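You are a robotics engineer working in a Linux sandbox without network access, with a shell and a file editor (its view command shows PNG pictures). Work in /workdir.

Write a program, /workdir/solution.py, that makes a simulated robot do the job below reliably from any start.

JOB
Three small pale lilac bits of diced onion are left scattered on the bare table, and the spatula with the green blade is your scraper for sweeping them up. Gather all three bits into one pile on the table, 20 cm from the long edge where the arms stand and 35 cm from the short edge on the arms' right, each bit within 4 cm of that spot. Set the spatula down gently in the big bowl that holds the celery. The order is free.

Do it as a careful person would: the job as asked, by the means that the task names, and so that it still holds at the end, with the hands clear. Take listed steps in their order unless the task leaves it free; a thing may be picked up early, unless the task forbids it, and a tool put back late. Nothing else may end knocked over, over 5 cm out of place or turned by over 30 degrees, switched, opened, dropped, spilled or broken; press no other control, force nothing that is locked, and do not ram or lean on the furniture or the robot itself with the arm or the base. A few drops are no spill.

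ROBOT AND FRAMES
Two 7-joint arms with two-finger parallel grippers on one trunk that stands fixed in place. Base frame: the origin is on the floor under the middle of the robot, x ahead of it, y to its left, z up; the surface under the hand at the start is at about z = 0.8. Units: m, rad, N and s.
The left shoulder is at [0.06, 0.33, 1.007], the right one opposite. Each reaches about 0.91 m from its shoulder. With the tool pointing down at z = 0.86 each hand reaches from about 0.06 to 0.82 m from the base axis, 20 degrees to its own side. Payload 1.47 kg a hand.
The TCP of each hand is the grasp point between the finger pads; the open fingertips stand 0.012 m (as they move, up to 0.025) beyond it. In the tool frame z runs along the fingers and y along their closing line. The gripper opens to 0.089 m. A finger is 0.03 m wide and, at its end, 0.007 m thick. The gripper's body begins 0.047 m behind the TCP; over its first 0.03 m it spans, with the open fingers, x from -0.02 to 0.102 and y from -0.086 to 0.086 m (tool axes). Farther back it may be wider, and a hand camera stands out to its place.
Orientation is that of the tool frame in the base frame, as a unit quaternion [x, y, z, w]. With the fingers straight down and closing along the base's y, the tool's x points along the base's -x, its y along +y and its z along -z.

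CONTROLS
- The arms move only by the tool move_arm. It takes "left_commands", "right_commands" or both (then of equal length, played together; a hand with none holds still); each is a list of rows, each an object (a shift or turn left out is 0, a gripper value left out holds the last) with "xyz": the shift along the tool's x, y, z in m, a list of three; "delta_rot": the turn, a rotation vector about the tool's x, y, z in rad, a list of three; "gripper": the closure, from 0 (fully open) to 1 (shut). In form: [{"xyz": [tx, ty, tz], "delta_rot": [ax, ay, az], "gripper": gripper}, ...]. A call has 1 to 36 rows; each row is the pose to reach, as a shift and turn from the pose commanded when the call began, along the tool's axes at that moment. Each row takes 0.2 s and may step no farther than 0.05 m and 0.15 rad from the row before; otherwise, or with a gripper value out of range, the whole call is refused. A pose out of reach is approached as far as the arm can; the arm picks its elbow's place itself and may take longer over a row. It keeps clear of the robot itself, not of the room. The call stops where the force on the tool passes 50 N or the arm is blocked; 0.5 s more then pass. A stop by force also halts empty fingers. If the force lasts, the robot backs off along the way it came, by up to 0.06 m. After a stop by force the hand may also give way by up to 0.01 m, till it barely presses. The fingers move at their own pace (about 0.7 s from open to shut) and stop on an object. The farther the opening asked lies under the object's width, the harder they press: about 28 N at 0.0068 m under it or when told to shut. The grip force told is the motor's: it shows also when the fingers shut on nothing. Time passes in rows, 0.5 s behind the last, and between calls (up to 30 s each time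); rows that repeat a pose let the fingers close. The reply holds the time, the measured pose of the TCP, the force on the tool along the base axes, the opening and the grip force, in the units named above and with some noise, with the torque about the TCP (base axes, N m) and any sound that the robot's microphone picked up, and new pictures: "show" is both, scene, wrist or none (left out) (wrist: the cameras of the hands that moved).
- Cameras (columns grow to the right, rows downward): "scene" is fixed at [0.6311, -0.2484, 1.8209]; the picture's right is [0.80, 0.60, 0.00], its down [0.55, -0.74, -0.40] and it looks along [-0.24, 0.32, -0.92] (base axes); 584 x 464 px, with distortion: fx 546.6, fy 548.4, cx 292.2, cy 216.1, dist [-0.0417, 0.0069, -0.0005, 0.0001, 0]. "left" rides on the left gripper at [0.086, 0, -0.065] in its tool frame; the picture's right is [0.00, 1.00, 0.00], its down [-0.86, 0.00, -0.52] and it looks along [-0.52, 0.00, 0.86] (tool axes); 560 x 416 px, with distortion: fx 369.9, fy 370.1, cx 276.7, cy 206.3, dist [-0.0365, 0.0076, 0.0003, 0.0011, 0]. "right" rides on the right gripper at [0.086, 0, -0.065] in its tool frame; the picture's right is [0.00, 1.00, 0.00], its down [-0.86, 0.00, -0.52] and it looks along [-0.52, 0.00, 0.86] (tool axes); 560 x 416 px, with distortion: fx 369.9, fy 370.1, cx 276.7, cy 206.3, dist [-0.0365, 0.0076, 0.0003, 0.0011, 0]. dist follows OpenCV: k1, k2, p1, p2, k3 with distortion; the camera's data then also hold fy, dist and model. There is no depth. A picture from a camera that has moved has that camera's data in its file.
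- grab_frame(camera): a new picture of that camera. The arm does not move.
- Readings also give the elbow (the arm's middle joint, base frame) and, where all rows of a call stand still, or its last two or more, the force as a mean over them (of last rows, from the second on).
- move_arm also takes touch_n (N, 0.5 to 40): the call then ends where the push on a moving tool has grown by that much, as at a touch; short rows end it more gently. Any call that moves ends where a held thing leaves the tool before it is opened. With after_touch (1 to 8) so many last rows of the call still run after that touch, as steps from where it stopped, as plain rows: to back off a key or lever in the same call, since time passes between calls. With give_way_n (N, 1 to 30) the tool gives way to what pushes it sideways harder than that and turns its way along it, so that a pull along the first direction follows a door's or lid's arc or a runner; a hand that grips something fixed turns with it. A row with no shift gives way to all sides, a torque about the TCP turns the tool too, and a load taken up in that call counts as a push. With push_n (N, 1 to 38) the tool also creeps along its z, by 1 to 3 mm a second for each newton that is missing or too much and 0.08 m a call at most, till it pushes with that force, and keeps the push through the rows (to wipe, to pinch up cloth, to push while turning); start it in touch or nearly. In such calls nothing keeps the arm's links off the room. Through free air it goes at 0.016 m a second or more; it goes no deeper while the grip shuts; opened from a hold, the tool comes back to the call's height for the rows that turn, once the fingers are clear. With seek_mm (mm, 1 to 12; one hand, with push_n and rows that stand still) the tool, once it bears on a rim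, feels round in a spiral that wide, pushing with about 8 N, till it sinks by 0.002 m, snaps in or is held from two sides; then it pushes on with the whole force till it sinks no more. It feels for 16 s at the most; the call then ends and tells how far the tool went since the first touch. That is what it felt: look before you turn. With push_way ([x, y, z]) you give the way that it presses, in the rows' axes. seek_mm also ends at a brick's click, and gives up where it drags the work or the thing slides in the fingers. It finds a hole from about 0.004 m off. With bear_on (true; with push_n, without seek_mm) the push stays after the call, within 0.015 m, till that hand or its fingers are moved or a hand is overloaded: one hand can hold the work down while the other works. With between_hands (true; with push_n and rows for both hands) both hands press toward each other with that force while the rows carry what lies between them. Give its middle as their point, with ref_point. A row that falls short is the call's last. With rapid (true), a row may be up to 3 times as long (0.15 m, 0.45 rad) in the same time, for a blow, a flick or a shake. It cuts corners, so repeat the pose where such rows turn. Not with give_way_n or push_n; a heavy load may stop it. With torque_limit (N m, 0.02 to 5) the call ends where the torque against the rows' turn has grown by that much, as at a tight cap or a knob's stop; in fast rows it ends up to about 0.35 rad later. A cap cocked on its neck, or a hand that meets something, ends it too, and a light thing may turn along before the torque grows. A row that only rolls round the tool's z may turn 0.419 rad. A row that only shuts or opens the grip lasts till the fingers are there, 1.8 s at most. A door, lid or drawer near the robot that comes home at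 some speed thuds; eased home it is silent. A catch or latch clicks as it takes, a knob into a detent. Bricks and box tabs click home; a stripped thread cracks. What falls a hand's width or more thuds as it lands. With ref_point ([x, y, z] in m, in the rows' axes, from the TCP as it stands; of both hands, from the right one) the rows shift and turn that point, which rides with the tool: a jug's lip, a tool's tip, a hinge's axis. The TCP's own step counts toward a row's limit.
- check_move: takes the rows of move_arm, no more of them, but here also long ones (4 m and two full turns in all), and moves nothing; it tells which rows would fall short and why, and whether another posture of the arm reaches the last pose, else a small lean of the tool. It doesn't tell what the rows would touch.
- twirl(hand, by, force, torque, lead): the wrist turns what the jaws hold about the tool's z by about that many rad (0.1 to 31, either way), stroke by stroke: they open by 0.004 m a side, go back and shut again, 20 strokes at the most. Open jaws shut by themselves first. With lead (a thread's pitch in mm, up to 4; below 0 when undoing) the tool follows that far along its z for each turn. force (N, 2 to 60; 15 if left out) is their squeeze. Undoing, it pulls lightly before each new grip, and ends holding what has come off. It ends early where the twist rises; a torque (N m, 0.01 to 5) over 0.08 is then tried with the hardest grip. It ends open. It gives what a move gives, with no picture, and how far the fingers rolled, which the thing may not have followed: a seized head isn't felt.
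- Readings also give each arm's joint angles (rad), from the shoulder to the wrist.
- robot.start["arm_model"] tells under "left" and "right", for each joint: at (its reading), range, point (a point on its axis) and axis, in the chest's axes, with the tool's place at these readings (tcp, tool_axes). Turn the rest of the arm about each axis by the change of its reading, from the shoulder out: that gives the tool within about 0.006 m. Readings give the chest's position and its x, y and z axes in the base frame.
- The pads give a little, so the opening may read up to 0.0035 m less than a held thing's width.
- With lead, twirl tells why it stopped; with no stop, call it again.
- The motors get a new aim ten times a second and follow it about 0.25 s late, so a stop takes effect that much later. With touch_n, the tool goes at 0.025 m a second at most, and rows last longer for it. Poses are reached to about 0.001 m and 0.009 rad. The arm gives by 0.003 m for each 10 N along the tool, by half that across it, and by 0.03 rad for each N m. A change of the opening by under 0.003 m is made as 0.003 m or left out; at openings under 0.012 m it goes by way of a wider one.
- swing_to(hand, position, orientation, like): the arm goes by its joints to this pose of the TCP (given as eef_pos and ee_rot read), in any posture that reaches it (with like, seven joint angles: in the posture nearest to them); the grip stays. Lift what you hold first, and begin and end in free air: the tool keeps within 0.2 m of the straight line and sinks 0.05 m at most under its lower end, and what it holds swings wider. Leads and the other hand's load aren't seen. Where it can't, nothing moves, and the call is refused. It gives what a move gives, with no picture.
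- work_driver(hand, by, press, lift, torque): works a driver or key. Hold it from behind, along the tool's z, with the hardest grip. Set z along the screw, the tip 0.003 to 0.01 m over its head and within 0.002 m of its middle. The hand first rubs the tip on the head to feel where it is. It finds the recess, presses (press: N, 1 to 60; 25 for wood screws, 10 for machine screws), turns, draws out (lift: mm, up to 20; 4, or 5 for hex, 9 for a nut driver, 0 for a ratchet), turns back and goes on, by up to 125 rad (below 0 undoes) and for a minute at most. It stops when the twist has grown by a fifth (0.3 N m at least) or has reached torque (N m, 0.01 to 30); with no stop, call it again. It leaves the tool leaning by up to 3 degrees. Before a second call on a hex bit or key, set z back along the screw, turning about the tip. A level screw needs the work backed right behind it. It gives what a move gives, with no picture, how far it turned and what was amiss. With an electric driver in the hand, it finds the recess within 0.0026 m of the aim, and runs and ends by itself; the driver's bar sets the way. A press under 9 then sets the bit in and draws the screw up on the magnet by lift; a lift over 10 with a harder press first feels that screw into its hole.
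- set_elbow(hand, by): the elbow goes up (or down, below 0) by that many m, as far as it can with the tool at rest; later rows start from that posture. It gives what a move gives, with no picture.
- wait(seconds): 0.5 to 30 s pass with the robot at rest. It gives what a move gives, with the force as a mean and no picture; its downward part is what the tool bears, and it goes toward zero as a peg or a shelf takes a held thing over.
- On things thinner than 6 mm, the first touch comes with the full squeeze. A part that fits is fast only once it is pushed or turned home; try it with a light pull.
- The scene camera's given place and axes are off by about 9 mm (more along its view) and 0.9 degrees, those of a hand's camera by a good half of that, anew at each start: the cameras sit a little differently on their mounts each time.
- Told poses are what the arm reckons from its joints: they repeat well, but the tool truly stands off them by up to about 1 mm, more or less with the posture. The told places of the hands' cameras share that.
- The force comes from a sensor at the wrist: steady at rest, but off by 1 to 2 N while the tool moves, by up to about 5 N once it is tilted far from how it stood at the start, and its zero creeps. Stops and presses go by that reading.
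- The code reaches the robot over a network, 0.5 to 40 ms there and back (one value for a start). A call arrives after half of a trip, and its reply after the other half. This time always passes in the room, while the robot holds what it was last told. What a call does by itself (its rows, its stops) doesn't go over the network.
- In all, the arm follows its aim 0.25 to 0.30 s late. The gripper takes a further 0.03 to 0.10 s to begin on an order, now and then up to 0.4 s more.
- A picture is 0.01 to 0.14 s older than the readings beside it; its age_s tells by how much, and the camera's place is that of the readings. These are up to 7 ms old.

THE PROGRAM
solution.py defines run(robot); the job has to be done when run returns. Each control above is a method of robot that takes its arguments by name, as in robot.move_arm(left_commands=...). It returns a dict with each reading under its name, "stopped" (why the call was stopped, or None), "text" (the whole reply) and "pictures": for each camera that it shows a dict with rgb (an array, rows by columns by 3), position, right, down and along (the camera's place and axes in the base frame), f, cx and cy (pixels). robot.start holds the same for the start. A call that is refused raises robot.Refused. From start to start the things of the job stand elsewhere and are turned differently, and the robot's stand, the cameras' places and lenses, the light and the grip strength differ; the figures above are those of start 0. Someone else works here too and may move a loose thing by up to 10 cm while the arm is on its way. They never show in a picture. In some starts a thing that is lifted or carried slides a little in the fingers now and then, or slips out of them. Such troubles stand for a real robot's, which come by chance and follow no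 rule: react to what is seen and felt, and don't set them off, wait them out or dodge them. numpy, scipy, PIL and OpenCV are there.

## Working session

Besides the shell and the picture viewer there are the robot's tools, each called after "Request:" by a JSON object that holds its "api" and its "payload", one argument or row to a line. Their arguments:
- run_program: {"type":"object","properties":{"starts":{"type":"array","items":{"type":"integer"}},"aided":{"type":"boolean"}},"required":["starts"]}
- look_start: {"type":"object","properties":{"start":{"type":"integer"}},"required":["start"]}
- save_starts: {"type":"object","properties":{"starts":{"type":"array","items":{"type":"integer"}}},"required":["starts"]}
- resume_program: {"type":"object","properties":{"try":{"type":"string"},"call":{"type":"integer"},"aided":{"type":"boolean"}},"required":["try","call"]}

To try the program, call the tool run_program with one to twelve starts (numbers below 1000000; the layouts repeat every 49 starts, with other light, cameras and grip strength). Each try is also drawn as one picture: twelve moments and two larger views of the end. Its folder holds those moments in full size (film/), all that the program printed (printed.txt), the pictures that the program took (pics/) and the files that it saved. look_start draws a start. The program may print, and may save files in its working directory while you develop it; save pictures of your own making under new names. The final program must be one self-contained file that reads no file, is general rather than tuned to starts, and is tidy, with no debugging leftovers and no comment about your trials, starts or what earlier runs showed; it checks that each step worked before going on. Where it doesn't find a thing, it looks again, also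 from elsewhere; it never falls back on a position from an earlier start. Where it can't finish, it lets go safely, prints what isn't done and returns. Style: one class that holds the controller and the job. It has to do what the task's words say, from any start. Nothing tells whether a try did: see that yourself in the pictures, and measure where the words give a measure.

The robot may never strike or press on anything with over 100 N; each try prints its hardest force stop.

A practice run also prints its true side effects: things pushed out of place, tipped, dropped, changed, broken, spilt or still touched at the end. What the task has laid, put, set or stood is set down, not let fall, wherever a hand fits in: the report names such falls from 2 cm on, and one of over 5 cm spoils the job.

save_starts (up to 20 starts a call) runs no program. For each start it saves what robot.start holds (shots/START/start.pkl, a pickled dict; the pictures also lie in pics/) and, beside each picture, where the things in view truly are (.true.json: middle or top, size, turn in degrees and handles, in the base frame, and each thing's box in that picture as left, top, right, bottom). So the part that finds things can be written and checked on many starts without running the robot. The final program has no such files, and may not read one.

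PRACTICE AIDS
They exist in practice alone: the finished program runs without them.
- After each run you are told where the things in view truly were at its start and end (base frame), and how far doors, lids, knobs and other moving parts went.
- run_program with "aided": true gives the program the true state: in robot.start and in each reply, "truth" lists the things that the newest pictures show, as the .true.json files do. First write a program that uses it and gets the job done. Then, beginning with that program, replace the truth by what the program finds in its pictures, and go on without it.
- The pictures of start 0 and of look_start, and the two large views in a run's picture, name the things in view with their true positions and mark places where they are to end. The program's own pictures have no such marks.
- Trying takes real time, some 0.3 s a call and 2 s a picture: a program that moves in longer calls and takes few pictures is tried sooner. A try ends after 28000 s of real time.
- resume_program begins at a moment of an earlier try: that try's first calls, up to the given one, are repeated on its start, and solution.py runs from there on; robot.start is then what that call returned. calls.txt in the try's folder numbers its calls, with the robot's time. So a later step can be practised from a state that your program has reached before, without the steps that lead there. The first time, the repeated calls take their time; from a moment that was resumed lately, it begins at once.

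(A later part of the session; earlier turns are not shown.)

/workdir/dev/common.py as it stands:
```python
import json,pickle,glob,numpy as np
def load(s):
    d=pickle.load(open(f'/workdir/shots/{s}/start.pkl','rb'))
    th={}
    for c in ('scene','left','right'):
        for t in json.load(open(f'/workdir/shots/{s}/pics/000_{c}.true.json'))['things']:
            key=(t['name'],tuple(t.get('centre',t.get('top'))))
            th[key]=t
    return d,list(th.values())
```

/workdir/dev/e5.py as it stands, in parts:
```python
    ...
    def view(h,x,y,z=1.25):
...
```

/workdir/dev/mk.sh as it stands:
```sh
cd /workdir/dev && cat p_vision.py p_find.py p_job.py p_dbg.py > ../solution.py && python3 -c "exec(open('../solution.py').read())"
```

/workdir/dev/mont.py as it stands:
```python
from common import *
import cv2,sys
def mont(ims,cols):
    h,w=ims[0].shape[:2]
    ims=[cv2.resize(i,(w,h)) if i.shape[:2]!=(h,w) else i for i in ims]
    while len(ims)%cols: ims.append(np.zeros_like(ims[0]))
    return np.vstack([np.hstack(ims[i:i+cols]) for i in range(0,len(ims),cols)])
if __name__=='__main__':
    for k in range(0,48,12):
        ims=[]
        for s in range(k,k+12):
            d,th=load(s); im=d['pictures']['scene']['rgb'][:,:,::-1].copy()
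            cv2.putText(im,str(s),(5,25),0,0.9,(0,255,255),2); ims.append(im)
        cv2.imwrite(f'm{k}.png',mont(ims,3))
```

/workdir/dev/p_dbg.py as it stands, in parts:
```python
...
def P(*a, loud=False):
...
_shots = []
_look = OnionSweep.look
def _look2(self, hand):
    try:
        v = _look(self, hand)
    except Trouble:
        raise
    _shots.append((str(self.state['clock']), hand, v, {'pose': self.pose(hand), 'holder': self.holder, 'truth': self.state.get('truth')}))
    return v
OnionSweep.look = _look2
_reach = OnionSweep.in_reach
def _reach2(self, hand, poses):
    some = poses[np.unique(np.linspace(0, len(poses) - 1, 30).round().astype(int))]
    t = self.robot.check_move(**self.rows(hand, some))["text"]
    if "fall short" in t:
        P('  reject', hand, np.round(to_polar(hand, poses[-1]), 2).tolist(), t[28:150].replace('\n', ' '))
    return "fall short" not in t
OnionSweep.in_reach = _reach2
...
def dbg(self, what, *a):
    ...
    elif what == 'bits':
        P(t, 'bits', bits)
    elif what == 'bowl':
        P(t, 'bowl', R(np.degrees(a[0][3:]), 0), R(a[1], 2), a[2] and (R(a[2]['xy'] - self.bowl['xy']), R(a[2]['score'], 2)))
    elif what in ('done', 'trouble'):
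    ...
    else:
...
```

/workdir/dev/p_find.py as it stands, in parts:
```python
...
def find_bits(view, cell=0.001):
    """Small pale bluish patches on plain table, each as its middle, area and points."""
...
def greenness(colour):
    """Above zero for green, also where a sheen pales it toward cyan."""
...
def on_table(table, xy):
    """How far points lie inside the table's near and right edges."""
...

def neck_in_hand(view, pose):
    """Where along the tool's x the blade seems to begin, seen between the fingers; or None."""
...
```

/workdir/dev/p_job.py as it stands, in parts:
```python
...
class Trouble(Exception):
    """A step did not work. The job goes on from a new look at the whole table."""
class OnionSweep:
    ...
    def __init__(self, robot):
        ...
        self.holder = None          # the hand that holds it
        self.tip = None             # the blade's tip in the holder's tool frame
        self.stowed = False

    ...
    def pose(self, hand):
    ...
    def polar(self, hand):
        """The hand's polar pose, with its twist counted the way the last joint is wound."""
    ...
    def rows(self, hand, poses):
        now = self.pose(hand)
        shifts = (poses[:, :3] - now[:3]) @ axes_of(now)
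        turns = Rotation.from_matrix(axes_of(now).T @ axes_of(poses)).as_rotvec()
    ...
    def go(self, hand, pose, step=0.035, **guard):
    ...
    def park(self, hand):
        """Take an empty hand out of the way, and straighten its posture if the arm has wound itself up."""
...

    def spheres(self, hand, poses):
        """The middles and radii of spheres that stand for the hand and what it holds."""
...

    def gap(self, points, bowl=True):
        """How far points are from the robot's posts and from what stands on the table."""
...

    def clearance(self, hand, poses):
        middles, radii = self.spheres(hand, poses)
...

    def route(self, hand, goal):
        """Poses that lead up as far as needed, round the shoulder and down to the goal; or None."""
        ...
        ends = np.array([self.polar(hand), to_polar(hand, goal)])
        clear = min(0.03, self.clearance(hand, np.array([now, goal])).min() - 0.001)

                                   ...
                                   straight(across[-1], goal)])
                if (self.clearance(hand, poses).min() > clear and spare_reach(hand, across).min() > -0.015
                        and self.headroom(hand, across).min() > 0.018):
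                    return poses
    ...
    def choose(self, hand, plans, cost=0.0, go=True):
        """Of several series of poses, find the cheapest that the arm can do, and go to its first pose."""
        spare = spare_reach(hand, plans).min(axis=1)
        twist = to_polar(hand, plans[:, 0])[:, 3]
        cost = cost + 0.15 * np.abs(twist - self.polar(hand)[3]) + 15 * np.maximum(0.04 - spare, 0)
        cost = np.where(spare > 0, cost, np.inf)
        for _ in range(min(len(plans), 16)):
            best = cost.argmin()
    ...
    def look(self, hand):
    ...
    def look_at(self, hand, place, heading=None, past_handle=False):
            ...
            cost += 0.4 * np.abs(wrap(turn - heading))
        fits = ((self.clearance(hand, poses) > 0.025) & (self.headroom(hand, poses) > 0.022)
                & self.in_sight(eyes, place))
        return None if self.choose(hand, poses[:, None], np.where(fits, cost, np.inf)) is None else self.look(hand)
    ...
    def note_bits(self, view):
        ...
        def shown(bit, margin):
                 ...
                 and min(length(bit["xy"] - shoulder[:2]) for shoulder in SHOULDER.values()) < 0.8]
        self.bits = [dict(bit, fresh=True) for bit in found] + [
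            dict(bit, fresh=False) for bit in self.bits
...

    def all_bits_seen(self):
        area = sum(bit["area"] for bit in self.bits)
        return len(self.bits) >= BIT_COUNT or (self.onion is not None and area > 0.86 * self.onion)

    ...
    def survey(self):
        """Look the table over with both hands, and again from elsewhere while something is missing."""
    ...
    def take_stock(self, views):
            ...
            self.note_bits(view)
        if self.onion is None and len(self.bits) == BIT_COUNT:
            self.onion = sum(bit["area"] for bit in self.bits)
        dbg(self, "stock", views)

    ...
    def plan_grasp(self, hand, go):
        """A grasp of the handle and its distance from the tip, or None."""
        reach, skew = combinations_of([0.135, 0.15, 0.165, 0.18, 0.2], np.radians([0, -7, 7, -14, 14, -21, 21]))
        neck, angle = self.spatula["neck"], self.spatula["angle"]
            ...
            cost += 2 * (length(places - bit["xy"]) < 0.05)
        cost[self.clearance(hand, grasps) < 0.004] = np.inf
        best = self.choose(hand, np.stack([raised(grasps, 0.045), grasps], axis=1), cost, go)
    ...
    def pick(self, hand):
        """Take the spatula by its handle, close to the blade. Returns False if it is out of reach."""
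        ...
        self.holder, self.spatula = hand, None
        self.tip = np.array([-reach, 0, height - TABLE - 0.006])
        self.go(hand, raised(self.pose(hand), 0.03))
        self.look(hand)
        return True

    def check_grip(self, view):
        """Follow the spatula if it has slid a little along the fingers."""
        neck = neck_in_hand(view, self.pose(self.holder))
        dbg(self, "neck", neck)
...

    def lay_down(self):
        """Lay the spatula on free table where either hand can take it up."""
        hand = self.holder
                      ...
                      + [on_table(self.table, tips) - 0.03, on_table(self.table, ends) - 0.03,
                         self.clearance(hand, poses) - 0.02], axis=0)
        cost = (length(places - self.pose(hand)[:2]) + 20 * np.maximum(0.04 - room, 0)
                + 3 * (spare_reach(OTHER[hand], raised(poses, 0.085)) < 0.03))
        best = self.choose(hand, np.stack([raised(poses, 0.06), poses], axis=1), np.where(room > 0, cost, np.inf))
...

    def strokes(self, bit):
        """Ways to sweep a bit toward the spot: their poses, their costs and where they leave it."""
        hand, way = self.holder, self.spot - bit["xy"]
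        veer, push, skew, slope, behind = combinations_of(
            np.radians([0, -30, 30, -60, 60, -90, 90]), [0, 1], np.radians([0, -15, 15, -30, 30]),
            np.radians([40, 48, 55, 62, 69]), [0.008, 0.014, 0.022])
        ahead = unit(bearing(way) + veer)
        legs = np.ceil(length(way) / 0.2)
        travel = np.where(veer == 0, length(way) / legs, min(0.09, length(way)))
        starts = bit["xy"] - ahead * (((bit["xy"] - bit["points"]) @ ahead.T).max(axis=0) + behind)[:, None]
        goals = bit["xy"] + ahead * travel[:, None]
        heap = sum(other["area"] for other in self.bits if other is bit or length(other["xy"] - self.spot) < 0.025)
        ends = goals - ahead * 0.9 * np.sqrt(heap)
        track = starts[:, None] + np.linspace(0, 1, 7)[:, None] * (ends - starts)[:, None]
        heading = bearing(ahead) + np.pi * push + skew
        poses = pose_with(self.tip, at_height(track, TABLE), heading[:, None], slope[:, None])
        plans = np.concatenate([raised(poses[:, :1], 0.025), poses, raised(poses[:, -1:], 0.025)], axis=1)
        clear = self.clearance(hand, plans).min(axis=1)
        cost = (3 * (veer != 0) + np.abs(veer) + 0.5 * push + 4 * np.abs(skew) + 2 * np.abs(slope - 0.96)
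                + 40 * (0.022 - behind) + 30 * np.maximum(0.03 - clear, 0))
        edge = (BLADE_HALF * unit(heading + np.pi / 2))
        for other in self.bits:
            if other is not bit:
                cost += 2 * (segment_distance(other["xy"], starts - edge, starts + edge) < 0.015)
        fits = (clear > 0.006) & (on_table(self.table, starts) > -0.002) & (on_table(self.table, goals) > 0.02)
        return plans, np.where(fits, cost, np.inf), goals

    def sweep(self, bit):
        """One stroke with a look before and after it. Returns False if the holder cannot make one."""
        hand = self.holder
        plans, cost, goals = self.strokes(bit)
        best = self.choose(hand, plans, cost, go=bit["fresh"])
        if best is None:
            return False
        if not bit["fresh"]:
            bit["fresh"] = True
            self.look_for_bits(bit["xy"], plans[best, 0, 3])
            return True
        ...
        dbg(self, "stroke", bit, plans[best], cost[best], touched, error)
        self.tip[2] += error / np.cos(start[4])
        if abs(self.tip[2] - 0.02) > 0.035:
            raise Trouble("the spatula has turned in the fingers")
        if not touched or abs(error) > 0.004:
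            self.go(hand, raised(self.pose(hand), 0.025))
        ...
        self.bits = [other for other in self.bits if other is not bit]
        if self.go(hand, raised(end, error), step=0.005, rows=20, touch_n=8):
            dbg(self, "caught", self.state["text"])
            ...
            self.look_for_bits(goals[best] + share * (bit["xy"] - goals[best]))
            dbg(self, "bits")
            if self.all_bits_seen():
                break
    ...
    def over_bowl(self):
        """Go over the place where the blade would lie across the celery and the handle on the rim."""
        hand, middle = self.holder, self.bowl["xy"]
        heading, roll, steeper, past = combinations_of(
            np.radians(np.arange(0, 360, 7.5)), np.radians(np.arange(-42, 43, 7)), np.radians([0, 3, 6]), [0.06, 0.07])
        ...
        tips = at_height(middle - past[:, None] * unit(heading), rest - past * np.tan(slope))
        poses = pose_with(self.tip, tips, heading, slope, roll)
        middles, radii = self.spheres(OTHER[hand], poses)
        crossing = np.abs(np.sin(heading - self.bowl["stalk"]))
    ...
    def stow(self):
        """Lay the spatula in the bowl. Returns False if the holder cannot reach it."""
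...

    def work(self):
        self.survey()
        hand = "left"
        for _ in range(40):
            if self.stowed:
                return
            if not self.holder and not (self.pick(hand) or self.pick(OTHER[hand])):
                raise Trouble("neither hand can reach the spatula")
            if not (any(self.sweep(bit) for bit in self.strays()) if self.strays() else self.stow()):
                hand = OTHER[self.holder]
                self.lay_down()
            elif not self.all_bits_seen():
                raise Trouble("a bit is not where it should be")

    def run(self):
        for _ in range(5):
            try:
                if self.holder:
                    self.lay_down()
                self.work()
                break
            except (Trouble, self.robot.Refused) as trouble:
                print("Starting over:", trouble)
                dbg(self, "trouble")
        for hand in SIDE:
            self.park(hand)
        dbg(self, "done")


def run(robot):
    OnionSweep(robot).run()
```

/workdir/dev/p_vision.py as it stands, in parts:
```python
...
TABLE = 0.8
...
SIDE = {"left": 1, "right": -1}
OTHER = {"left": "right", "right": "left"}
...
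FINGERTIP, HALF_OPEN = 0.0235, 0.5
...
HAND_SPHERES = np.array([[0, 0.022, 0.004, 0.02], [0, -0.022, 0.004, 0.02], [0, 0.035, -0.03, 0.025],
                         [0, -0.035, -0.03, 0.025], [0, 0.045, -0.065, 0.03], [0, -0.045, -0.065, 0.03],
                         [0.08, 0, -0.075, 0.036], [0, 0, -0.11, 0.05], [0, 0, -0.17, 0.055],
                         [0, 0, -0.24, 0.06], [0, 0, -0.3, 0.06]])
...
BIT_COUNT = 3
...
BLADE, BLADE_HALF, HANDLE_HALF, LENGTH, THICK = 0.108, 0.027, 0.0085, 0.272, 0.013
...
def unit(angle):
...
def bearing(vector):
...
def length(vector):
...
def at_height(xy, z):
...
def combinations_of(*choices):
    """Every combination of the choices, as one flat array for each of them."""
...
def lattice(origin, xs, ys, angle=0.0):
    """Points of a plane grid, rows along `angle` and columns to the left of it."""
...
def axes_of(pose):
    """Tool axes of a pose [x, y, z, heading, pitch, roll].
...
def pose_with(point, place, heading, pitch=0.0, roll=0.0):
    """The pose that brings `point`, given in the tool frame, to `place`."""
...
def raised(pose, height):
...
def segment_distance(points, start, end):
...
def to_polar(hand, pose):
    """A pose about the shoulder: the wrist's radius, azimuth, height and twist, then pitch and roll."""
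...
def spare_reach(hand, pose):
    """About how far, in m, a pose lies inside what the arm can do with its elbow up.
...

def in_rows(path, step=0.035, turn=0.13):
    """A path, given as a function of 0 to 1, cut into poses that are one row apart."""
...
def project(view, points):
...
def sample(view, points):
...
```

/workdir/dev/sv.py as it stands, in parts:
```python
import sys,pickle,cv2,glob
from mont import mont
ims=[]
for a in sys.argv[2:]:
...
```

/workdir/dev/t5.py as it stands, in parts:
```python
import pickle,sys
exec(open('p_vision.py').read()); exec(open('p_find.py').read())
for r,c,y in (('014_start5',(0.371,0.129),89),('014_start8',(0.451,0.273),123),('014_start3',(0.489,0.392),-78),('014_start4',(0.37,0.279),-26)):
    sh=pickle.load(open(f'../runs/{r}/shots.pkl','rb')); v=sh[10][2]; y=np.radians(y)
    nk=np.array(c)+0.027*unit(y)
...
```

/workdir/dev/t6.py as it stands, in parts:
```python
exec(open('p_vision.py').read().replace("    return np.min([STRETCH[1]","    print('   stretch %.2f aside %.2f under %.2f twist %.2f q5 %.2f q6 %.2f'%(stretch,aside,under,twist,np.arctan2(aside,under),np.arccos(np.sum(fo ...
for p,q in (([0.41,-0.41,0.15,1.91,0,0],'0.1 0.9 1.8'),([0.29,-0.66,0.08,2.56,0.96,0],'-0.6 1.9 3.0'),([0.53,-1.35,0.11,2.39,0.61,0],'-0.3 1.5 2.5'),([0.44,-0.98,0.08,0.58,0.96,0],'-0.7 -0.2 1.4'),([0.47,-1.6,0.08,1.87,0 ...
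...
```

```bash
cd /workdir/runs; cat > ../dev/lg.sh <<'EOF'
for r in "$@"; do echo "== $r"; grep -v -e '    q' -e ' end ' /workdir/runs/$r/log.txt | sed -E 's/, /,/g; s/ tip \[([^,]*),0.0,/ tip [\1,/; s/ open .*//; s/ cost / c/; s/stroke //' | awk '/reject/{n++; if(n>1) next} !/reject/{n=0} / neck /{k=$3; if(k==last) next; last=k; printf "  [%s neck %s]",$1,$3; next} / bits /{next} {print substr($0,1,170)}'; done
EOF
sh ../dev/lg.sh 017_start1 017_start5 | head -90; grep -A8 caught 017_start6/log.txt | cut -c1-200 | head -12
```

```text
== 017_start1
t38 stock corner [0.162,-0.507] -0.0 bowl [0.721,0.105] spat ([0.385,0.154],310,1.66) [([0.377,-0.376],130),([0.423,-0.268],173),([0.448,-0.22],111)]
t49 hover left 0.135 ([0.385,0.154],310,1.75)
  [t67 neck -0.0225]  [t72 neck -0.023]t80 left [0.448,-0.219] len 0.13 rel -150 slope 55 c2.6 True err 0.0021
t96 left [0.389,-0.209] len 0.08 rel -180 slope 55 c4.5 True err -0.0002
  [t103 neck -0.0235]t117 left [0.326,-0.208] len 0.08 rel 0 slope 48 c0.2 True err -0.0000
  [t127 neck -0.0225]  [t129 neck -0.023]t136 left [0.424,-0.267] len 0.11 rel -180 slope 48 c4.8 True err -0.0008
  [t150 neck -0.0215]t164 left [0.342,-0.279] len 0.14 rel 165 slope 55 c1.5 True err 0.0031
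  [t175 neck -0.0225]t184 left [0.386,-0.188] len 0.04 rel 29 slope 40 c3.2 True err 0.0014
  [t189 neck -0.021]  [t192 neck -0.023]t199 left [0.378,-0.374] len 0.12 rel 165 slope 55 c1.5 True err -0.0015
  [t209 neck -0.02]t216 left [0.387,-0.275] len 0.13 rel 149 slope 48 c2.8 True err 0.0035
  [t226 neck -0.017]  [t227 neck -0.014]t233 left [0.398,-0.218] len 0.08 rel -180 slope 55 c4.5 True err 0.0104
t240 left [0.398,-0.218] len 0.08 rel -180 slope 55 c4.5 True err -0.0002
  [t247 neck -0.0095]t259 left [0.425,-0.172] len 0.08 rel 179 slope 48 c0.7 True err 0.0094
t259 trouble 25 
t322 stock corner [0.162,-0.507] -0.0 bowl [0.721,0.106] spat ([0.443,-0.059],180,1.7) [([0.425,-0.174],121),([0.359,-0.155],289)]
t336 hover left 0.135 ([0.444,-0.059],180,1.26)
t342 trouble 36 
t389 stock corner [0.162,-0.507] -0.0 bowl [0.721,0.107] spat ([0.379,-0.033],180,1.83) [([0.425,-0.174],120),([0.359,-0.155],296)]
t402 hover left 0.135 ([0.38,-0.031],180,1.28)
  [t413 neck -0.0235]  [t415 neck -0.023]t422 left [0.426,-0.172] len 0.08 rel 179 slope 48 c0.7 True err 0.0011
  reject left [0.53,-1.4,0.12,1.14,0.58,0.0] row 7,8 (row 7: the arm would meet the other arm; short by 0.01 m and 0.017 rad; no clear posture reaches the last pose f
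  [t430 neck -0.0185]  [t434 neck -0.0165]t434 rim [ 0.    -0.002] 0.449957982657473
t440 bowl [0.0,22.0,0.0] 0.0 None
t447 rest True 0.008008681112311233
t458 done 52 [([0.356,-0.155],410)]
== 017_start5
t39 stock corner [0.162,-0.458] -0.0 bowl [0.723,0.155] spat ([0.372,0.155],89,1.84) [([0.699,-0.025],181),([0.25,0.066],113),([0.559,-0.154],132)]
t49 hover left 0.135 ([0.373,0.154],89,1.44)
  [t60 neck -0.028]  [t64 neck -0.0195]t69 left [0.561,-0.155] len 0.12 rel -149 slope 62 c3.4 True err 0.0124
t77 left [0.561,-0.155] len 0.12 rel -149 slope 55 c3.1 True err 0.0016
  [t86 neck -0.012]t94 left [0.479,-0.15] len 0.14 rel -165 slope 55 c1.6 True err 0.0015
  [t104 neck -0.008]t111 left [0.406,-0.152] len 0.08 rel -149 slope 48 c2.8 True err 0.0039
t111 trouble 15 
t180 stock corner [0.162,-0.458] -0.0 bowl [0.723,0.155] spat ([0.476,-0.05],160,1.82) [([0.699,-0.025],172),([0.25,0.066],112),([0.405,-0.15],127)]
t188 hover left 0.135 ([0.478,-0.053],160,1.88)
  [t201 neck -0.0265]  [t207 neck -0.0295]t214 left [0.404,-0.151] len 0.08 rel 14 slope 40 c1.6 True err 0.0014
  [t222 neck -0.0285]t230 left [0.249,0.065] len 0.12 rel -149 slope 55 c2.6 True err -0.0005
t234 caught clock: 233.7
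left_eef_pos: [0.2151,0.0604,0.9227]
left_ee_rot: [0.206,0.863,0.107,-0.448]
left_contact_force: [0.0,0.7,0.2]
left_wrist_torque: [-0.1,-0.06,0.08]
left_opening: 0.0163
left_grasp_force: 27.4
left_joint angles: [-0.236,0.6,1.201,1.983,-0.016,1.756,-2.459]
left_elbow: [0.248,0.325,1.238]
right_eef_pos: [0.1998,-0.6496,1.1511]
right_ee_rot: [0.958,0.245,0.143,-0.036]
right_contact_force: [0.0,-0.1,-0.2]
right_wrist_torque: [0.04,0.0,0.01]
right_opening: 0.0888
right_grasp_force: 0.0
right_joint angles: [-0.569,-0.454,-0.576,1.89,0.054,1.646,-1.592]
right_elbow: [-0.03,-0.3059,1.2901]
left joints allow a turn about the tool's z of: [1.571,-5.934]
chest position: [0.0,0.0002,1.0071]
chest axes: [[1.0,0.0,0.0],[0.0,1.0,-0.0001],[0.0,0.0001,1.0]]
stopped in row 3 (left hand): the force on the tool changed by as much as was asked; the commanded pose now lies on the row's line,as far along as the tool got
t234 trouble 29 
t295 stock corner [0.162,-0.458] -0.0 bowl [0.723,0.154] spat ([0.468,0.003],0,1.81) [([0.699,-0.025],182),([0.289,0.044],107),([0.356,-0.105],128)]
t305 hover left 0.135 ([0.468,0.001],0,1.4)
  [t316 neck -0.028]t318 trouble 41 
t360 stock corner [0.162,-0.458] -0.0 bowl [0.723,0.154] spat ([0.391,-0.026],1,1.8) [([0.698,-0.025],180),([0.289,0.045],107),([0.356,-0.105],128)]
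t369 hover left 0.135 ([0.39,-0.027],1,1.41)
  [t383 neck -0.0275]t401 left [0.288,0.043] len 0.18 rel 165 slope 55 c1.5 True err 0.0033
  [t414 neck -0.0195]t431 left [0.329,-0.091] len 0.05 rel -180 slope 55 c0.5 True err 0.0053
t438 left [0.329,-0.091] len 0.05 rel -180 slope 55 c0.5 True err -0.0001
  [t445 neck -0.0175]  [t452 neck -0.015]t460 left [0.701,-0.026] len 0.19 rel -180 slope 55 c0.9 True err 0.0004
  [t472 neck -0.0155]t480 left [0.549,-0.057] len 0.20 rel -180 slope 55 c0.5 True err 0.0001
  [t499 neck -0.012]t499 rim [0.002 0.   ] 0.49622833143057765
t507 bowl [7.0,22.0,0.0] 0.03 None
t512 rest True 0.020248739865483256
t521 swing left [-2.349,-0.801,2.25,1.147,0.545,1.056,0.143] [-1.213,-0.354,-0.119,1.885,0.253,1.684,-1.803]
t521 done 61 [([0.359,-0.109],244),([0.378,-0.097],178)]
t175 caught clock: 174.9
left_eef_pos: [0.3372, 0.0253, 0.9171]
left_ee_rot: [0.524, 0.716, 0.27, -0.373]
left_contact_force: [0.0, 0.5, -0.2]
left_wrist_torque: [-0.12, -0.02, 0.02]
left_opening: 0.0164
left_grasp_force: 28.2
left_joint angles: [0.681, 0.681, 0.424, 1.407, -0.394, 2.068, 3.026]
left_elbow: [0.2178, 0.174, 1.2051]
```

```bash
cd /workdir/runs; for r in 017_start3 017_start9; do grep -B7 -m1 trouble $r/log.txt | grep -v -e '    q' -e neck -e reject | sed 's/, /,/g' | cut -c1-170; grep stock $r/log.txt | sed 's/, /,/g; s/corner.*spat//'; done; grep -c reject 017*/log.txt | tr '\n' ' '; cd ../dev; python3 sv.py 4 017_start5:11,12,13,14 017_start1:11,22,23,24
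```

```text
t187 bits [([0.368,-0.099],101),([0.442,-0.216],116)]
t188 bits [([0.443,-0.216],114),([0.368,-0.099],101)]
t190 bits [([0.442,-0.216],114),([0.368,-0.099],101)]
t190 trouble 21 
t39 stock  ([0.494,0.366],282,1.67) [([0.376,0.091],113),([0.301,-0.05],186),([0.521,-0.328],131)]
t255 stock  ([0.306,-0.189],120,1.79) [([0.442,-0.216],130),([0.363,-0.103],312)]
t192 bits [([0.414,-0.164],212),([0.416,-0.149],161)]
t193 bits [([0.414,-0.164],211),([0.415,-0.149],160)]
t195 bits [([0.414,-0.164],209),([0.416,-0.149],157)]
t195 trouble 24 
t39 stock  ([0.488,0.355],9,1.82) [([0.486,-0.023],175),([0.449,-0.332],141),([0.48,-0.237],118)]
t256 stock  ([0.413,-0.04],200,1.79) [([0.414,-0.157],416)]
017_start1/log.txt:1 017_start3/log.txt:0 017_start5/log.txt:0 017_start6/log.txt:3 017_start8/log.txt:0 017_start9/log.txt:0 
```

View /workdir/dev/v.png

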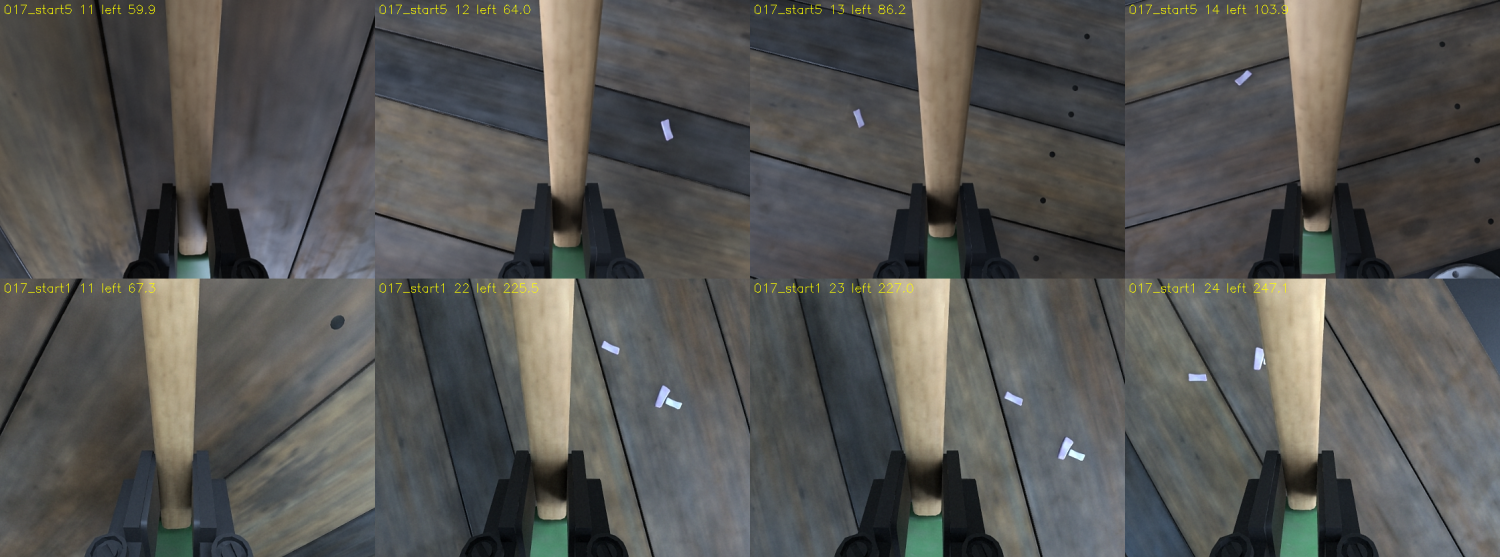

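```bash
cd /workdir/dev; cat > t7.py <<'EOF'
import pickle,sys
exec(open('p_vision.py').read()); exec(open('p_find.py').read())
ims=[]
for r,idx,xy in (('017_start3',(14,15,17,18,19,20),(0.363,-0.103)),('017_start9',(21,22,23),(0.414,-0.157))):
    sh=pickle.load(open(f'../runs/{r}/shots.pkl','rb'))
    for i in idx:
        v=sh[i][2]; g=lattice(np.array(xy),np.arange(-.04,.04,.00025),np.arange(-.04,.04,.00025))
        c,seen=sample(v,at_height(g,0.8025)); im=np.clip(c,0,255).astype(np.uint8)[:,:,::-1].copy(); im[~seen]//=2
        F=[f for f in find_bits(v) if length(f['xy']-xy)<0.04]
        for f in F:
            for p in (f['points']-xy+0.04)/0.00025: im[int(p[0])%320,int(p[1])%320]=(0,0,255)
        cv2.putText(im,f'{i} {[round(f["area"]*1e6) for f in F]}',(5,20),0,0.6,(0,255,255),1); ims.append(im)
from mont import mont
cv2.imwrite('v.png',mont(ims,5))
EOF
python3 t7.py
```

```text
(no output)
```

View /workdir/dev/v.png

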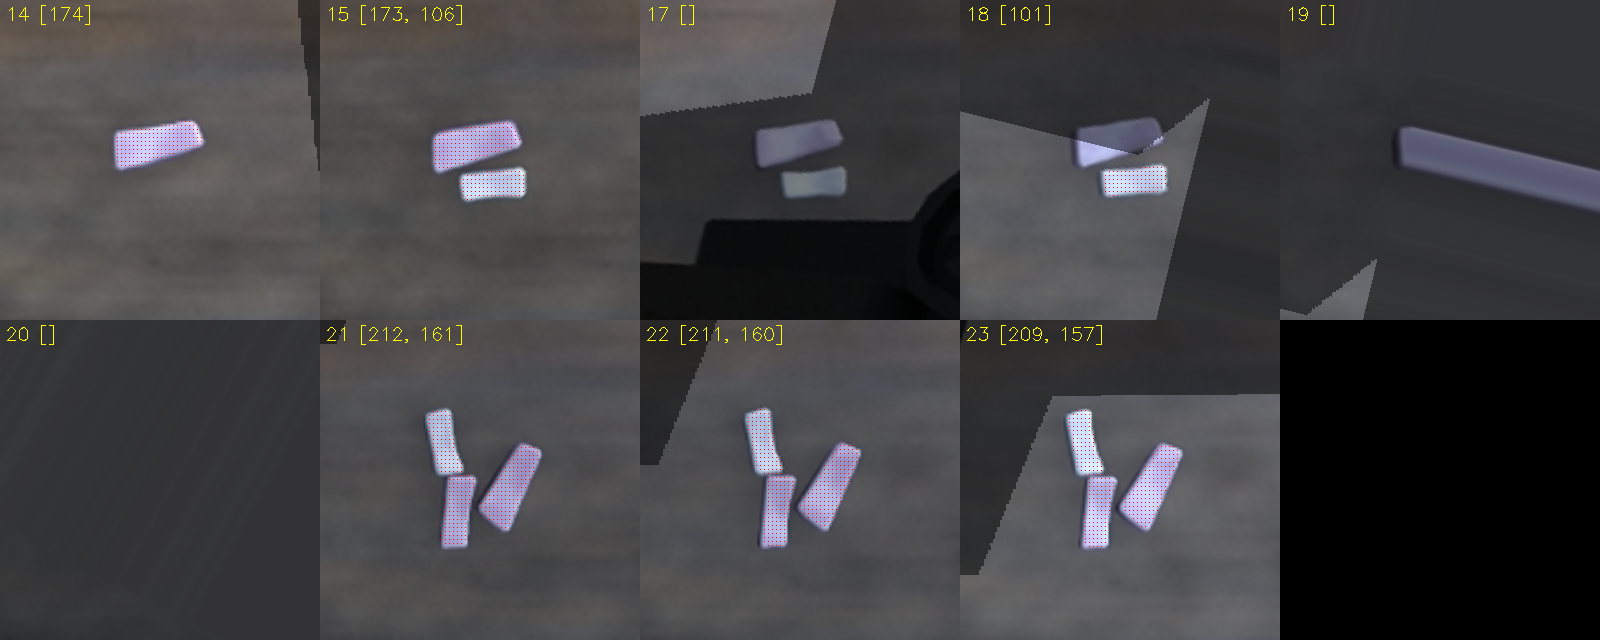

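```bash
cd /workdir/dev; python3 - <<'EOF'
s=open('p_find.py').read()
s=s[:s.index('def neck_in_hand')]
s+='''def handle_width(view):
    """How many pixels wide the held handle shows, close under the camera."""
    red, blue = (np.log(view["rgb"][40:100, :, channel] + 8.0) for channel in (0, 2))
    slope = np.diff(cv2.GaussianBlur(1.5 * red - 0.5 * blue, (0, 0), 1.5), axis=1)
    middle = round(view["cx"])
    left, right = slope[:, middle - 110:middle - 10], -slope[:, middle + 10:middle + 110]
    return np.mean(np.sort(120 + right.argmax(axis=1) - left.argmax(axis=1))[20:40])


def neck_in_hand(view, pose, droop):
    """How far from the grip the blade begins, seen between the fingers; or None."""
    along = np.arange(-0.065, 0.02, 0.0005)
    flat = lattice(np.zeros(2), along * np.cos(droop), np.linspace(-0.003, 0.003, 5))
    points = pose[:3] + at_height(flat, FINGERTIP - THICK - along[:, None] * np.sin(droop)) @ axes_of(pose).T
    inside = project(view, points)[1].max(axis=1) < len(view["rgb"]) - 2
    green = np.median(greenness(sample(view, points)[0]), axis=1)[inside] > 0.03
    votes = np.cumsum(np.where(green, 1, -1))
    return -along[inside][votes.argmax()] if votes.max() > 2 else None
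'''
open('p_find.py','w').write(s)
EOF
cat > t8.py <<'EOF'
import pickle,sys
exec(open('p_vision.py').read()); exec(open('p_find.py').read())
for r in sys.argv[1:]:
    sh=pickle.load(open(f'../runs/{r}/shots.pkl','rb')); ref=None; o=r+': '
    for t,h,v,x in sh:
        if not x['holder']: ref=None; continue
        w=handle_width(v)
        if ref is None: ref=w; o+=f' || w{w:.0f} '
        q=w/ref; a=np.arctan((q-1)/(1.05*q-0.2)); n=neck_in_hand(v,x['pose'],a)
        o+=f'{float(t):.0f}:{a*135:.0f}/{n and round(n*1e3)} '
    print(o)
EOF
python3 t8.py 017_start{1,5,3,6,8,9} 014_start{2,4}
```

```text
017_start1:  || w82 67:0/23 72:-6/22 89:-5/22 103:-6/22 127:-7/21 129:-7/21 150:-3/21 175:22/30 189:-5/20 192:3/23 209:35/33 226:37/29 227:64/52 247:29/13  || w77 413:0/23 415:1/23 430:11/20 434:17/20 
017_start5:  || w76 60:0/19 64:9/12 86:23/4 104:31/-1  || w77 201:0/18 207:-11/19 222:-3/20  || w76 316:0/20  || w75 380:0/20 383:-6/18 414:-10/10 445:15/10 452:16/8 472:5/7 494:4/7 499:19/4 
017_start3:  || w118 64:0/22 72:-10/21 106:-62/9 107:-70/9 139:-7/14 144:-60/8 159:-60/8 187:-61/9 188:-63/9 190:9/15  || w80 277:0/21 280:49/45 296:42/36 321:-3/21 322:-4/20 344:-4/18 368:0/21 372:3/22 
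017_start6:  || w103 63:0/20 68:-74/13 86:-78/13 95:-69/12 113:0/20 131:-5/20 139:64/None 158:-22/19  || w72 264:0/22 267:6/23 
017_start8:  || w76 59:0/22 63:-2/18 82:-1/19 112:-8/18 130:2/19 132:-3/19 165:10/6 195:35/-7  || w130 241:0/22 249:26/29 274:22/26 292:26/28 299:20/24 
017_start9:  || w123 61:0/23 66:-13/20 82:14/26 107:-87/12 113:-5/21 132:-43/16 134:-86/14 154:-67/15 156:-14/20 170:-20/19 192:-89/13 193:-90/13 195:-90/13  || w82 278:0/23 288:3/23 
014_start2:  || w76 70:0/21 78:21/26 98:31/32 101:35/35 122:36/36 125:29/31 148:71/None 154:57/None  || w76 227:0/21 234:-1/19 
014_start4:  || w75 69:0/22 74:18/27 91:-3/21 94:59/None 114:71/None 118:-7/20 137:-7/20  || w75 180:0/22 185:3/23 
```

```bash
cd /workdir/dev; python3 - <<'EOF'
s=open('p_vision.py').read()
s=s.replace('''def in_rows(''','''def strain(hand, plans):
    """The cost of series of poses for coming close to the arm's limits."""
    spare = spare_reach(hand, plans).min(axis=1)
    return np.where(spare > 0, 15 * np.maximum(0.04 - spare, 0), np.inf)


def in_rows(''')
open('p_vision.py','w').write(s)

s=open('p_job.py').read()
def sub(a,b,new):
    global s
    i=s.index(a); j=s.index(b,i); s=s[:i]+new+s[j:]
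def rep(a,b):
    global s
    assert a in s,a
    s=s.replace(a,b)
rep('''        self.tip = None             # the blade's tip in the holder's tool frame
''','''        self.tip = np.array([-0.135, 0, 0.02])      # the blade's tip in the holder's tool frame
        self.droop = 0.0            # how far the spatula has turned in the fingers, blade down
''')
sub("    def spheres(self","    def gap(",'''    def spheres(self, poses, holding):
        """The middles and radii of spheres that stand for a hand and the spatula in it."""
        spheres = HAND_SPHERES
        if holding:
            along, aside = np.array([(0.005, 1), (0.005, -1), (0.05, 1), (0.05, -1), (0.09, 1), (0.09, -1),
                                     (0.18, 0), (0.225, 0), (LENGTH, 0)]).T
            spheres = np.vstack([spheres, np.column_stack([
                self.tip[0] + along * np.cos(self.droop), BLADE_HALF * aside,
                self.tip[2] - along * np.sin(self.droop), HANDLE_HALF * (aside == 0)])])
        return poses[..., None, :3] + spheres[:, :3] @ np.swapaxes(axes_of(poses), -1, -2), spheres[:, 3]

''')
sub("    def clearance(self","    def route(",'''    def clearance(self, poses, holding):
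        middles, radii = self.spheres(poses, holding)
        return (self.gap(middles) - radii).min(axis=-1)

    def headroom(self, poses, holding):
        middles, radii = self.spheres(poses, holding)
        return (middles[..., 2] - radii - TABLE).min(axis=-1)

''')
rep("        now = self.pose(hand)\n        ends =","        now, holding = self.pose(hand), hand == self.holder\n        ends =")
rep("self.clearance(hand, np.array([now, goal]))","self.clearance(np.array([now, goal]), holding)")
rep("self.clearance(hand, poses).min() > clear","self.clearance(poses, holding).min() > clear")
rep("self.headroom(hand, across)","self.headroom(across, holding)")
rep('''        fits = ((self.clearance(hand, poses) > 0.025) & (self.headroom(hand, poses) > 0.022)
''','''        holding = hand == self.holder
        fits = ((self.clearance(poses, holding) > 0.025) & (self.headroom(poses, holding) > 0.025)
''')
rep("self.clearance(hand, grasps)","self.clearance(grasps, False)")
rep("self.clearance(hand, poses) - 0.02","self.clearance(poses, True) - 0.02")
rep("self.spheres(OTHER[hand], poses)","self.spheres(poses, False)")
rep('''        hand, middle = self.holder, self.bowl["xy"]
''','''        middle = self.bowl["xy"]
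''')
sub("        spare = spare_reach(hand, plans).min(axis=1)\n        twist","        for _ in range(min(len(plans), 16))",'''        twist = to_polar(hand, plans[:, 0])[:, 3]
        cost = cost + strain(hand, plans) + 0.15 * np.abs(twist - self.polar(hand)[3])
''')
sub('''        self.bits = [dict(bit, fresh=True)''',"    def all_bits_seen",'''        kept = [dict(bit, fresh=False) for bit in self.bits if not shown(bit, 0.025)]
        self.bits = kept + [dict(bit, fresh=bool(self.holder)) for bit in found
                            if all(length(bit["points"][::4, None] - old["points"]).min() > 0.001 for old in kept)]
        if len(self.bits) == BIT_COUNT:
            self.onion = sum(bit["area"] for bit in self.bits)

''')
rep("area > 0.86 * self.onion","area > 0.82 * self.onion")
rep('''        if self.onion is None and len(self.bits) == BIT_COUNT:
            self.onion = sum(bit["area"] for bit in self.bits)
''','')
rep("[0.135, 0.15, 0.165, 0.18, 0.2]","[0.135, 0.15, 0.165, 0.18]")
rep('''        self.tip = np.array([-reach, 0, height - TABLE - 0.006])
        self.go(hand, raised(self.pose(hand), 0.03))
        self.look(hand)
''','''        self.tip, self.droop = np.array([-reach, 0, height - TABLE - 0.006]), 0.0
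        self.look(hand)
        self.go(hand, raised(self.pose(hand), 0.03))
''')
rep("neck = neck_in_hand(view, self.pose(self.holder))","neck = neck_in_hand(view, self.pose(self.holder), 0.0)")
rep('''    def lay_down(self):
        """Lay the spatula on free table where either hand can take it up."""''','''    def lay_down(self, taker):
        """Lay the spatula on free table, where the hand `taker` can take it up again."""''')
rep("spare_reach(OTHER[hand], raised(poses, 0.085))","spare_reach(taker, raised(poses, 0.045))")
sub("    def strokes(self, bit):","    def sweep(",'''    def strokes(self, bit):
        """Ways to sweep a bit toward the spot: their poses, their costs and where they leave it.

        Drawing the blade after its handle holds the bit best, so such strokes may be longer.
        """
        way = self.spot - bit["xy"]
        veer, push, slope, behind = combinations_of(
            np.radians([0, -10, 10, -20, 20, -32, 32, -45, 45, -65, 65, -90, 90]), [0, 1],
            np.radians([36, 42, 48, 55, 62, 69]), [0.008, 0.014, 0.022])
        ahead = unit(bearing(way) + veer)
        travel = np.maximum(length(way) * np.cos(veer), min(0.07, 0.7 * length(way)))
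        travel /= np.ceil(travel / np.where(push, 0.15, 0.26))
        starts = bit["xy"] - ahead * (((bit["xy"] - bit["points"]) @ ahead.T).max(axis=0) + behind)[:, None]
        goals = bit["xy"] + ahead * travel[:, None]
        heap = sum(other["area"] for other in self.bits if other is bit or length(other["xy"] - self.spot) < 0.025)
        ends = goals - ahead * 0.9 * np.sqrt(heap)
        track = starts[:, None] + np.linspace(0, 1, 7)[:, None] * (ends - starts)[:, None]
        heading = bearing(ahead) + np.pi * push
        poses = pose_with(self.tip, at_height(track, TABLE), heading[:, None], slope[:, None] - self.droop)
        plans = np.concatenate([raised(poses[:, :1], 0.025), poses, raised(poses[:, -1:], 0.025)], axis=1)
        clear = self.clearance(plans, True).min(axis=1)
        cost = ((veer != 0) + 2.5 * np.abs(veer) + 0.7 * push + 2 * np.abs(slope - np.where(push, 0.78, 0.96))
                + 40 * (0.022 - behind) + 30 * np.maximum(0.03 - clear, 0))
        edge = BLADE_HALF * unit(heading + np.pi / 2)
        for other in self.bits:
            if other is not bit:
                cost += 2 * (segment_distance(other["xy"], starts - edge, starts + edge) < 0.015)
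        fits = (clear > 0.006) & (on_table(self.table, starts) > -0.002) & (on_table(self.table, goals) > 0.02)
        return plans, np.where(fits, cost, np.inf), goals

    def suits(self, hand, bit):
        """Whether a hand has a good stroke for a bit, or at least no worse one than the other hand."""
        plans, cost, _ = self.strokes(bit)
        own, other = (np.min(cost + strain(arm, plans)) for arm in (hand, OTHER[hand]))
        return own < max(3.6, other + 0.5)

''')
rep('''        self.tip[2] += error / np.cos(start[4])
        if abs(self.tip[2] - 0.02) > 0.035:
            raise Trouble("the spatula has turned in the fingers")
''','''        self.tip[2] += error / np.cos(start[4])
        self.droop = (self.tip[2] - 0.02) / -self.tip[0]
''')
rep('''        if self.go(hand, raised(end, error), step=0.005, rows=20, touch_n=8):''','''        error += 0.0006
        self.go(hand, raised(start, error))
        if self.go(hand, raised(end, error), step=0.005, rows=20, touch_n=8):''')
rep('''            dbg(self, "bits")
''','''            dbg(self, "bits", goals[best], start, end)
''')
rep("poses = pose_with(self.tip, tips, heading, slope, roll)","poses = pose_with(self.tip, tips, heading, slope - self.droop, roll)")
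sub("    def work(self):","        for hand in SIDE:\n            self.park(hand)",'''    def work(self):
        self.survey()
        hand = "left" if all(self.suits("left", bit) for bit in self.strays()) else "right"
        handovers = 0
        for _ in range(60):
            if self.stowed:
                return
            if self.holder and abs(self.droop) > 0.3:
                hand = self.holder
                dbg(self, "reseat", self.droop)
                self.lay_down(hand)
            if not self.holder and not (self.pick(hand) or self.pick(OTHER[hand])):
                raise Trouble("neither hand can reach the spatula")
            strays = self.strays()
            mine = [bit for bit in strays if handovers > 1 or self.suits(self.holder, bit)]
            if any(self.sweep(bit) for bit in mine) if strays else self.stow():
                handovers = 0
            elif handovers < 4:
                hand, handovers = OTHER[self.holder], handovers + 1
                dbg(self, "handover")
                self.lay_down(hand)
            else:
                raise Trouble("neither hand can go on")
            if not self.all_bits_seen():
                raise Trouble("a bit is not where it should be")

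    def run(self):
        for _ in range(6):
            try:
                if self.holder:
                    self.lay_down(self.holder)
                self.work()
                break
            except (Trouble, self.robot.Refused) as trouble:
                print("Starting over:", trouble)
                dbg(self, "trouble")
''')
open('p_job.py','w').write(s)

s=open('p_dbg.py').read()
sub("def _look2","OnionSweep.look = _look2",'''def _look2(self, hand):
    grab = self.robot.grab_frame
    got = {}
    class Proxy:
        def __getattr__(_, k): return getattr(robot, k)
        def grab_frame(_, **k):
            got.update(grab(**k)); return got
    robot = self.robot; self.robot = Proxy()
    try:
        v = _look(self, hand)
    finally:
        self.robot = robot
    _shots.append((str(self.state['clock']), hand, v, {'pose': self.pose(hand), 'holder': self.holder, 'truth': got.get('truth'), 'tip': self.tip.copy(), 'droop': self.droop}))
    return v
''')
rep("""        P(t, 'bits', bits)""","""        P(t, 'bits', bits)
        d = a[2][:2] - a[1][:2]
        P(t, 'RES', 'push' if d @ unit(a[1][3]) < 0 else 'pull', round(np.degrees(a[1][4] + self.droop)), 'len %.2f miss %.3f' % (length(d), min(length(b['points'] - a[0]).min() for b in self.bits) if self.bits else 9), self.all_bits_seen())""")
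open('p_dbg.py','w').write(s)
EOF
sh mk.sh
```

```text
(no output)
```

Request:
{"api": "run_program", "payload": {
  "starts": [1,5,2,8],
  "aided": true
}}

```text
start 1: the program ran to its end; ended at 327 s after 241 calls; force stops 0; side effects: none; picture: runs/018_start1/film.png
truly, at the start (base frame, m): silicone spatula middle [0.369, 0.173, 0.806], turned -50.0 degrees; onion piece middle [0.449, -0.22, 0.801], turned -20.0 degrees; plank table top [0.72, 0.41, 0.8], turned -90.0 degrees; onion piece middle [0.378, -0.376, 0.801], turned -15.0 degrees; onion piece middle [0.424, -0.269, 0.802], turned 53.0 degrees; enamel bowl middle [0.721, 0.105, 0.849], turned -90.0 degrees
truly, at the end (base frame, m): silicone spatula middle [0.671, 0.135, 0.872], turned -23.0 degrees; onion piece middle [0.355, -0.143, 0.801], turned 12.0 degrees; plank table top [0.72, 0.41, 0.8], turned -90.0 degrees; onion piece middle [0.356, -0.162, 0.801], turned 27.0 degrees; onion piece middle [0.361, -0.151, 0.802], turned 44.0 degrees; enamel bowl middle [0.721, 0.105, 0.849], turned -90.0 degrees
Starting over: the spatula slipped out of the fingers
Starting over: the fingers did not close on the handle
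ok spot [0.362, -0.156] shots 44

start 5: the program ran to its end; ended at 361 s after 225 calls; force stops 0; side effects: none; picture: runs/018_start5/film.png
truly, at the start (base frame, m): silicone spatula middle [0.371, 0.129, 0.806], turned 89.0 degrees; onion piece middle [0.249, 0.066, 0.801], turned -55.0 degrees; plank table top [0.72, 0.46, 0.8], turned -90.0 degrees; onion piece middle [0.559, -0.155, 0.801], turned 50.0 degrees; onion piece middle [0.698, -0.025, 0.802], turned -21.0 degrees; enamel bowl middle [0.721, 0.155, 0.849], turned -90.0 degrees; celery stick middle [0.67, 0.155, 0.808], turned -92.0 degrees
truly, at the end (base frame, m): silicone spatula middle [0.771, 0.154, 0.87], turned -178.0 degrees; onion piece middle [0.362, -0.11, 0.801], turned -70.0 degrees; plank table top [0.72, 0.46, 0.8], turned -90.0 degrees; onion piece middle [0.364, -0.122, 0.801], turned 40.0 degrees; onion piece middle [0.375, -0.105, 0.802], turned -42.0 degrees; enamel bowl middle [0.721, 0.156, 0.849], turned -90.0 degrees
Starting over: the spatula slipped out of the fingers
ok spot [0.362, -0.106] shots 36

start 2: the program ran to its end; ended at 215 s after 136 calls; force stops 0; side effects: none; picture: runs/018_start2/film.png
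truly, at the start (base frame, m): silicone spatula middle [0.268, 0.31, 0.806], turned 14.0 degrees; onion piece middle [0.35, 0.113, 0.801], turned 119.0 degrees; onion piece middle [0.551, -0.156, 0.801], turned -21.0 degrees; onion piece middle [0.493, -0.241, 0.802], turned 149.0 degrees; enamel bowl middle [0.721, 0.155, 0.849], turned -90.0 degrees
truly, at the end (base frame, m): silicone spatula middle [0.779, 0.123, 0.88], turned 151.0 degrees; onion piece middle [0.365, -0.098, 0.801], turned 132.0 degrees; onion piece middle [0.367, -0.113, 0.801], turned -40.0 degrees; onion piece middle [0.351, -0.114, 0.802], turned -141.0 degrees; enamel bowl middle [0.721, 0.155, 0.849], turned -90.0 degrees
ok spot [0.364, -0.108] shots 22

start 8: the program ran to its end; ended at 534 s after 364 calls; force stops 0; side effects: none; picture: runs/018_start8/film.png
truly, at the start (base frame, m): silicone spatula middle [0.451, 0.273, 0.806], turned 123.0 degrees; onion piece middle [0.249, 0.124, 0.801], turned -11.0 degrees; plank table top [0.72, 0.46, 0.8], turned -90.0 degrees; onion piece middle [0.602, -0.197, 0.802], turned -179.0 degrees; enamel bowl middle [0.721, 0.155, 0.849], turned -90.0 degrees
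truly, at the end (base frame, m): silicone spatula middle [0.772, 0.152, 0.87], turned -178.0 degrees; onion piece middle [0.375, -0.113, 0.802], turned -141.0 degrees; enamel bowl middle [0.721, 0.155, 0.849], turned -90.0 degrees
Starting over: the spatula slipped out of the fingers
Starting over: a bit is not where it should be
ok spot [0.363, -0.107] shots 69
```

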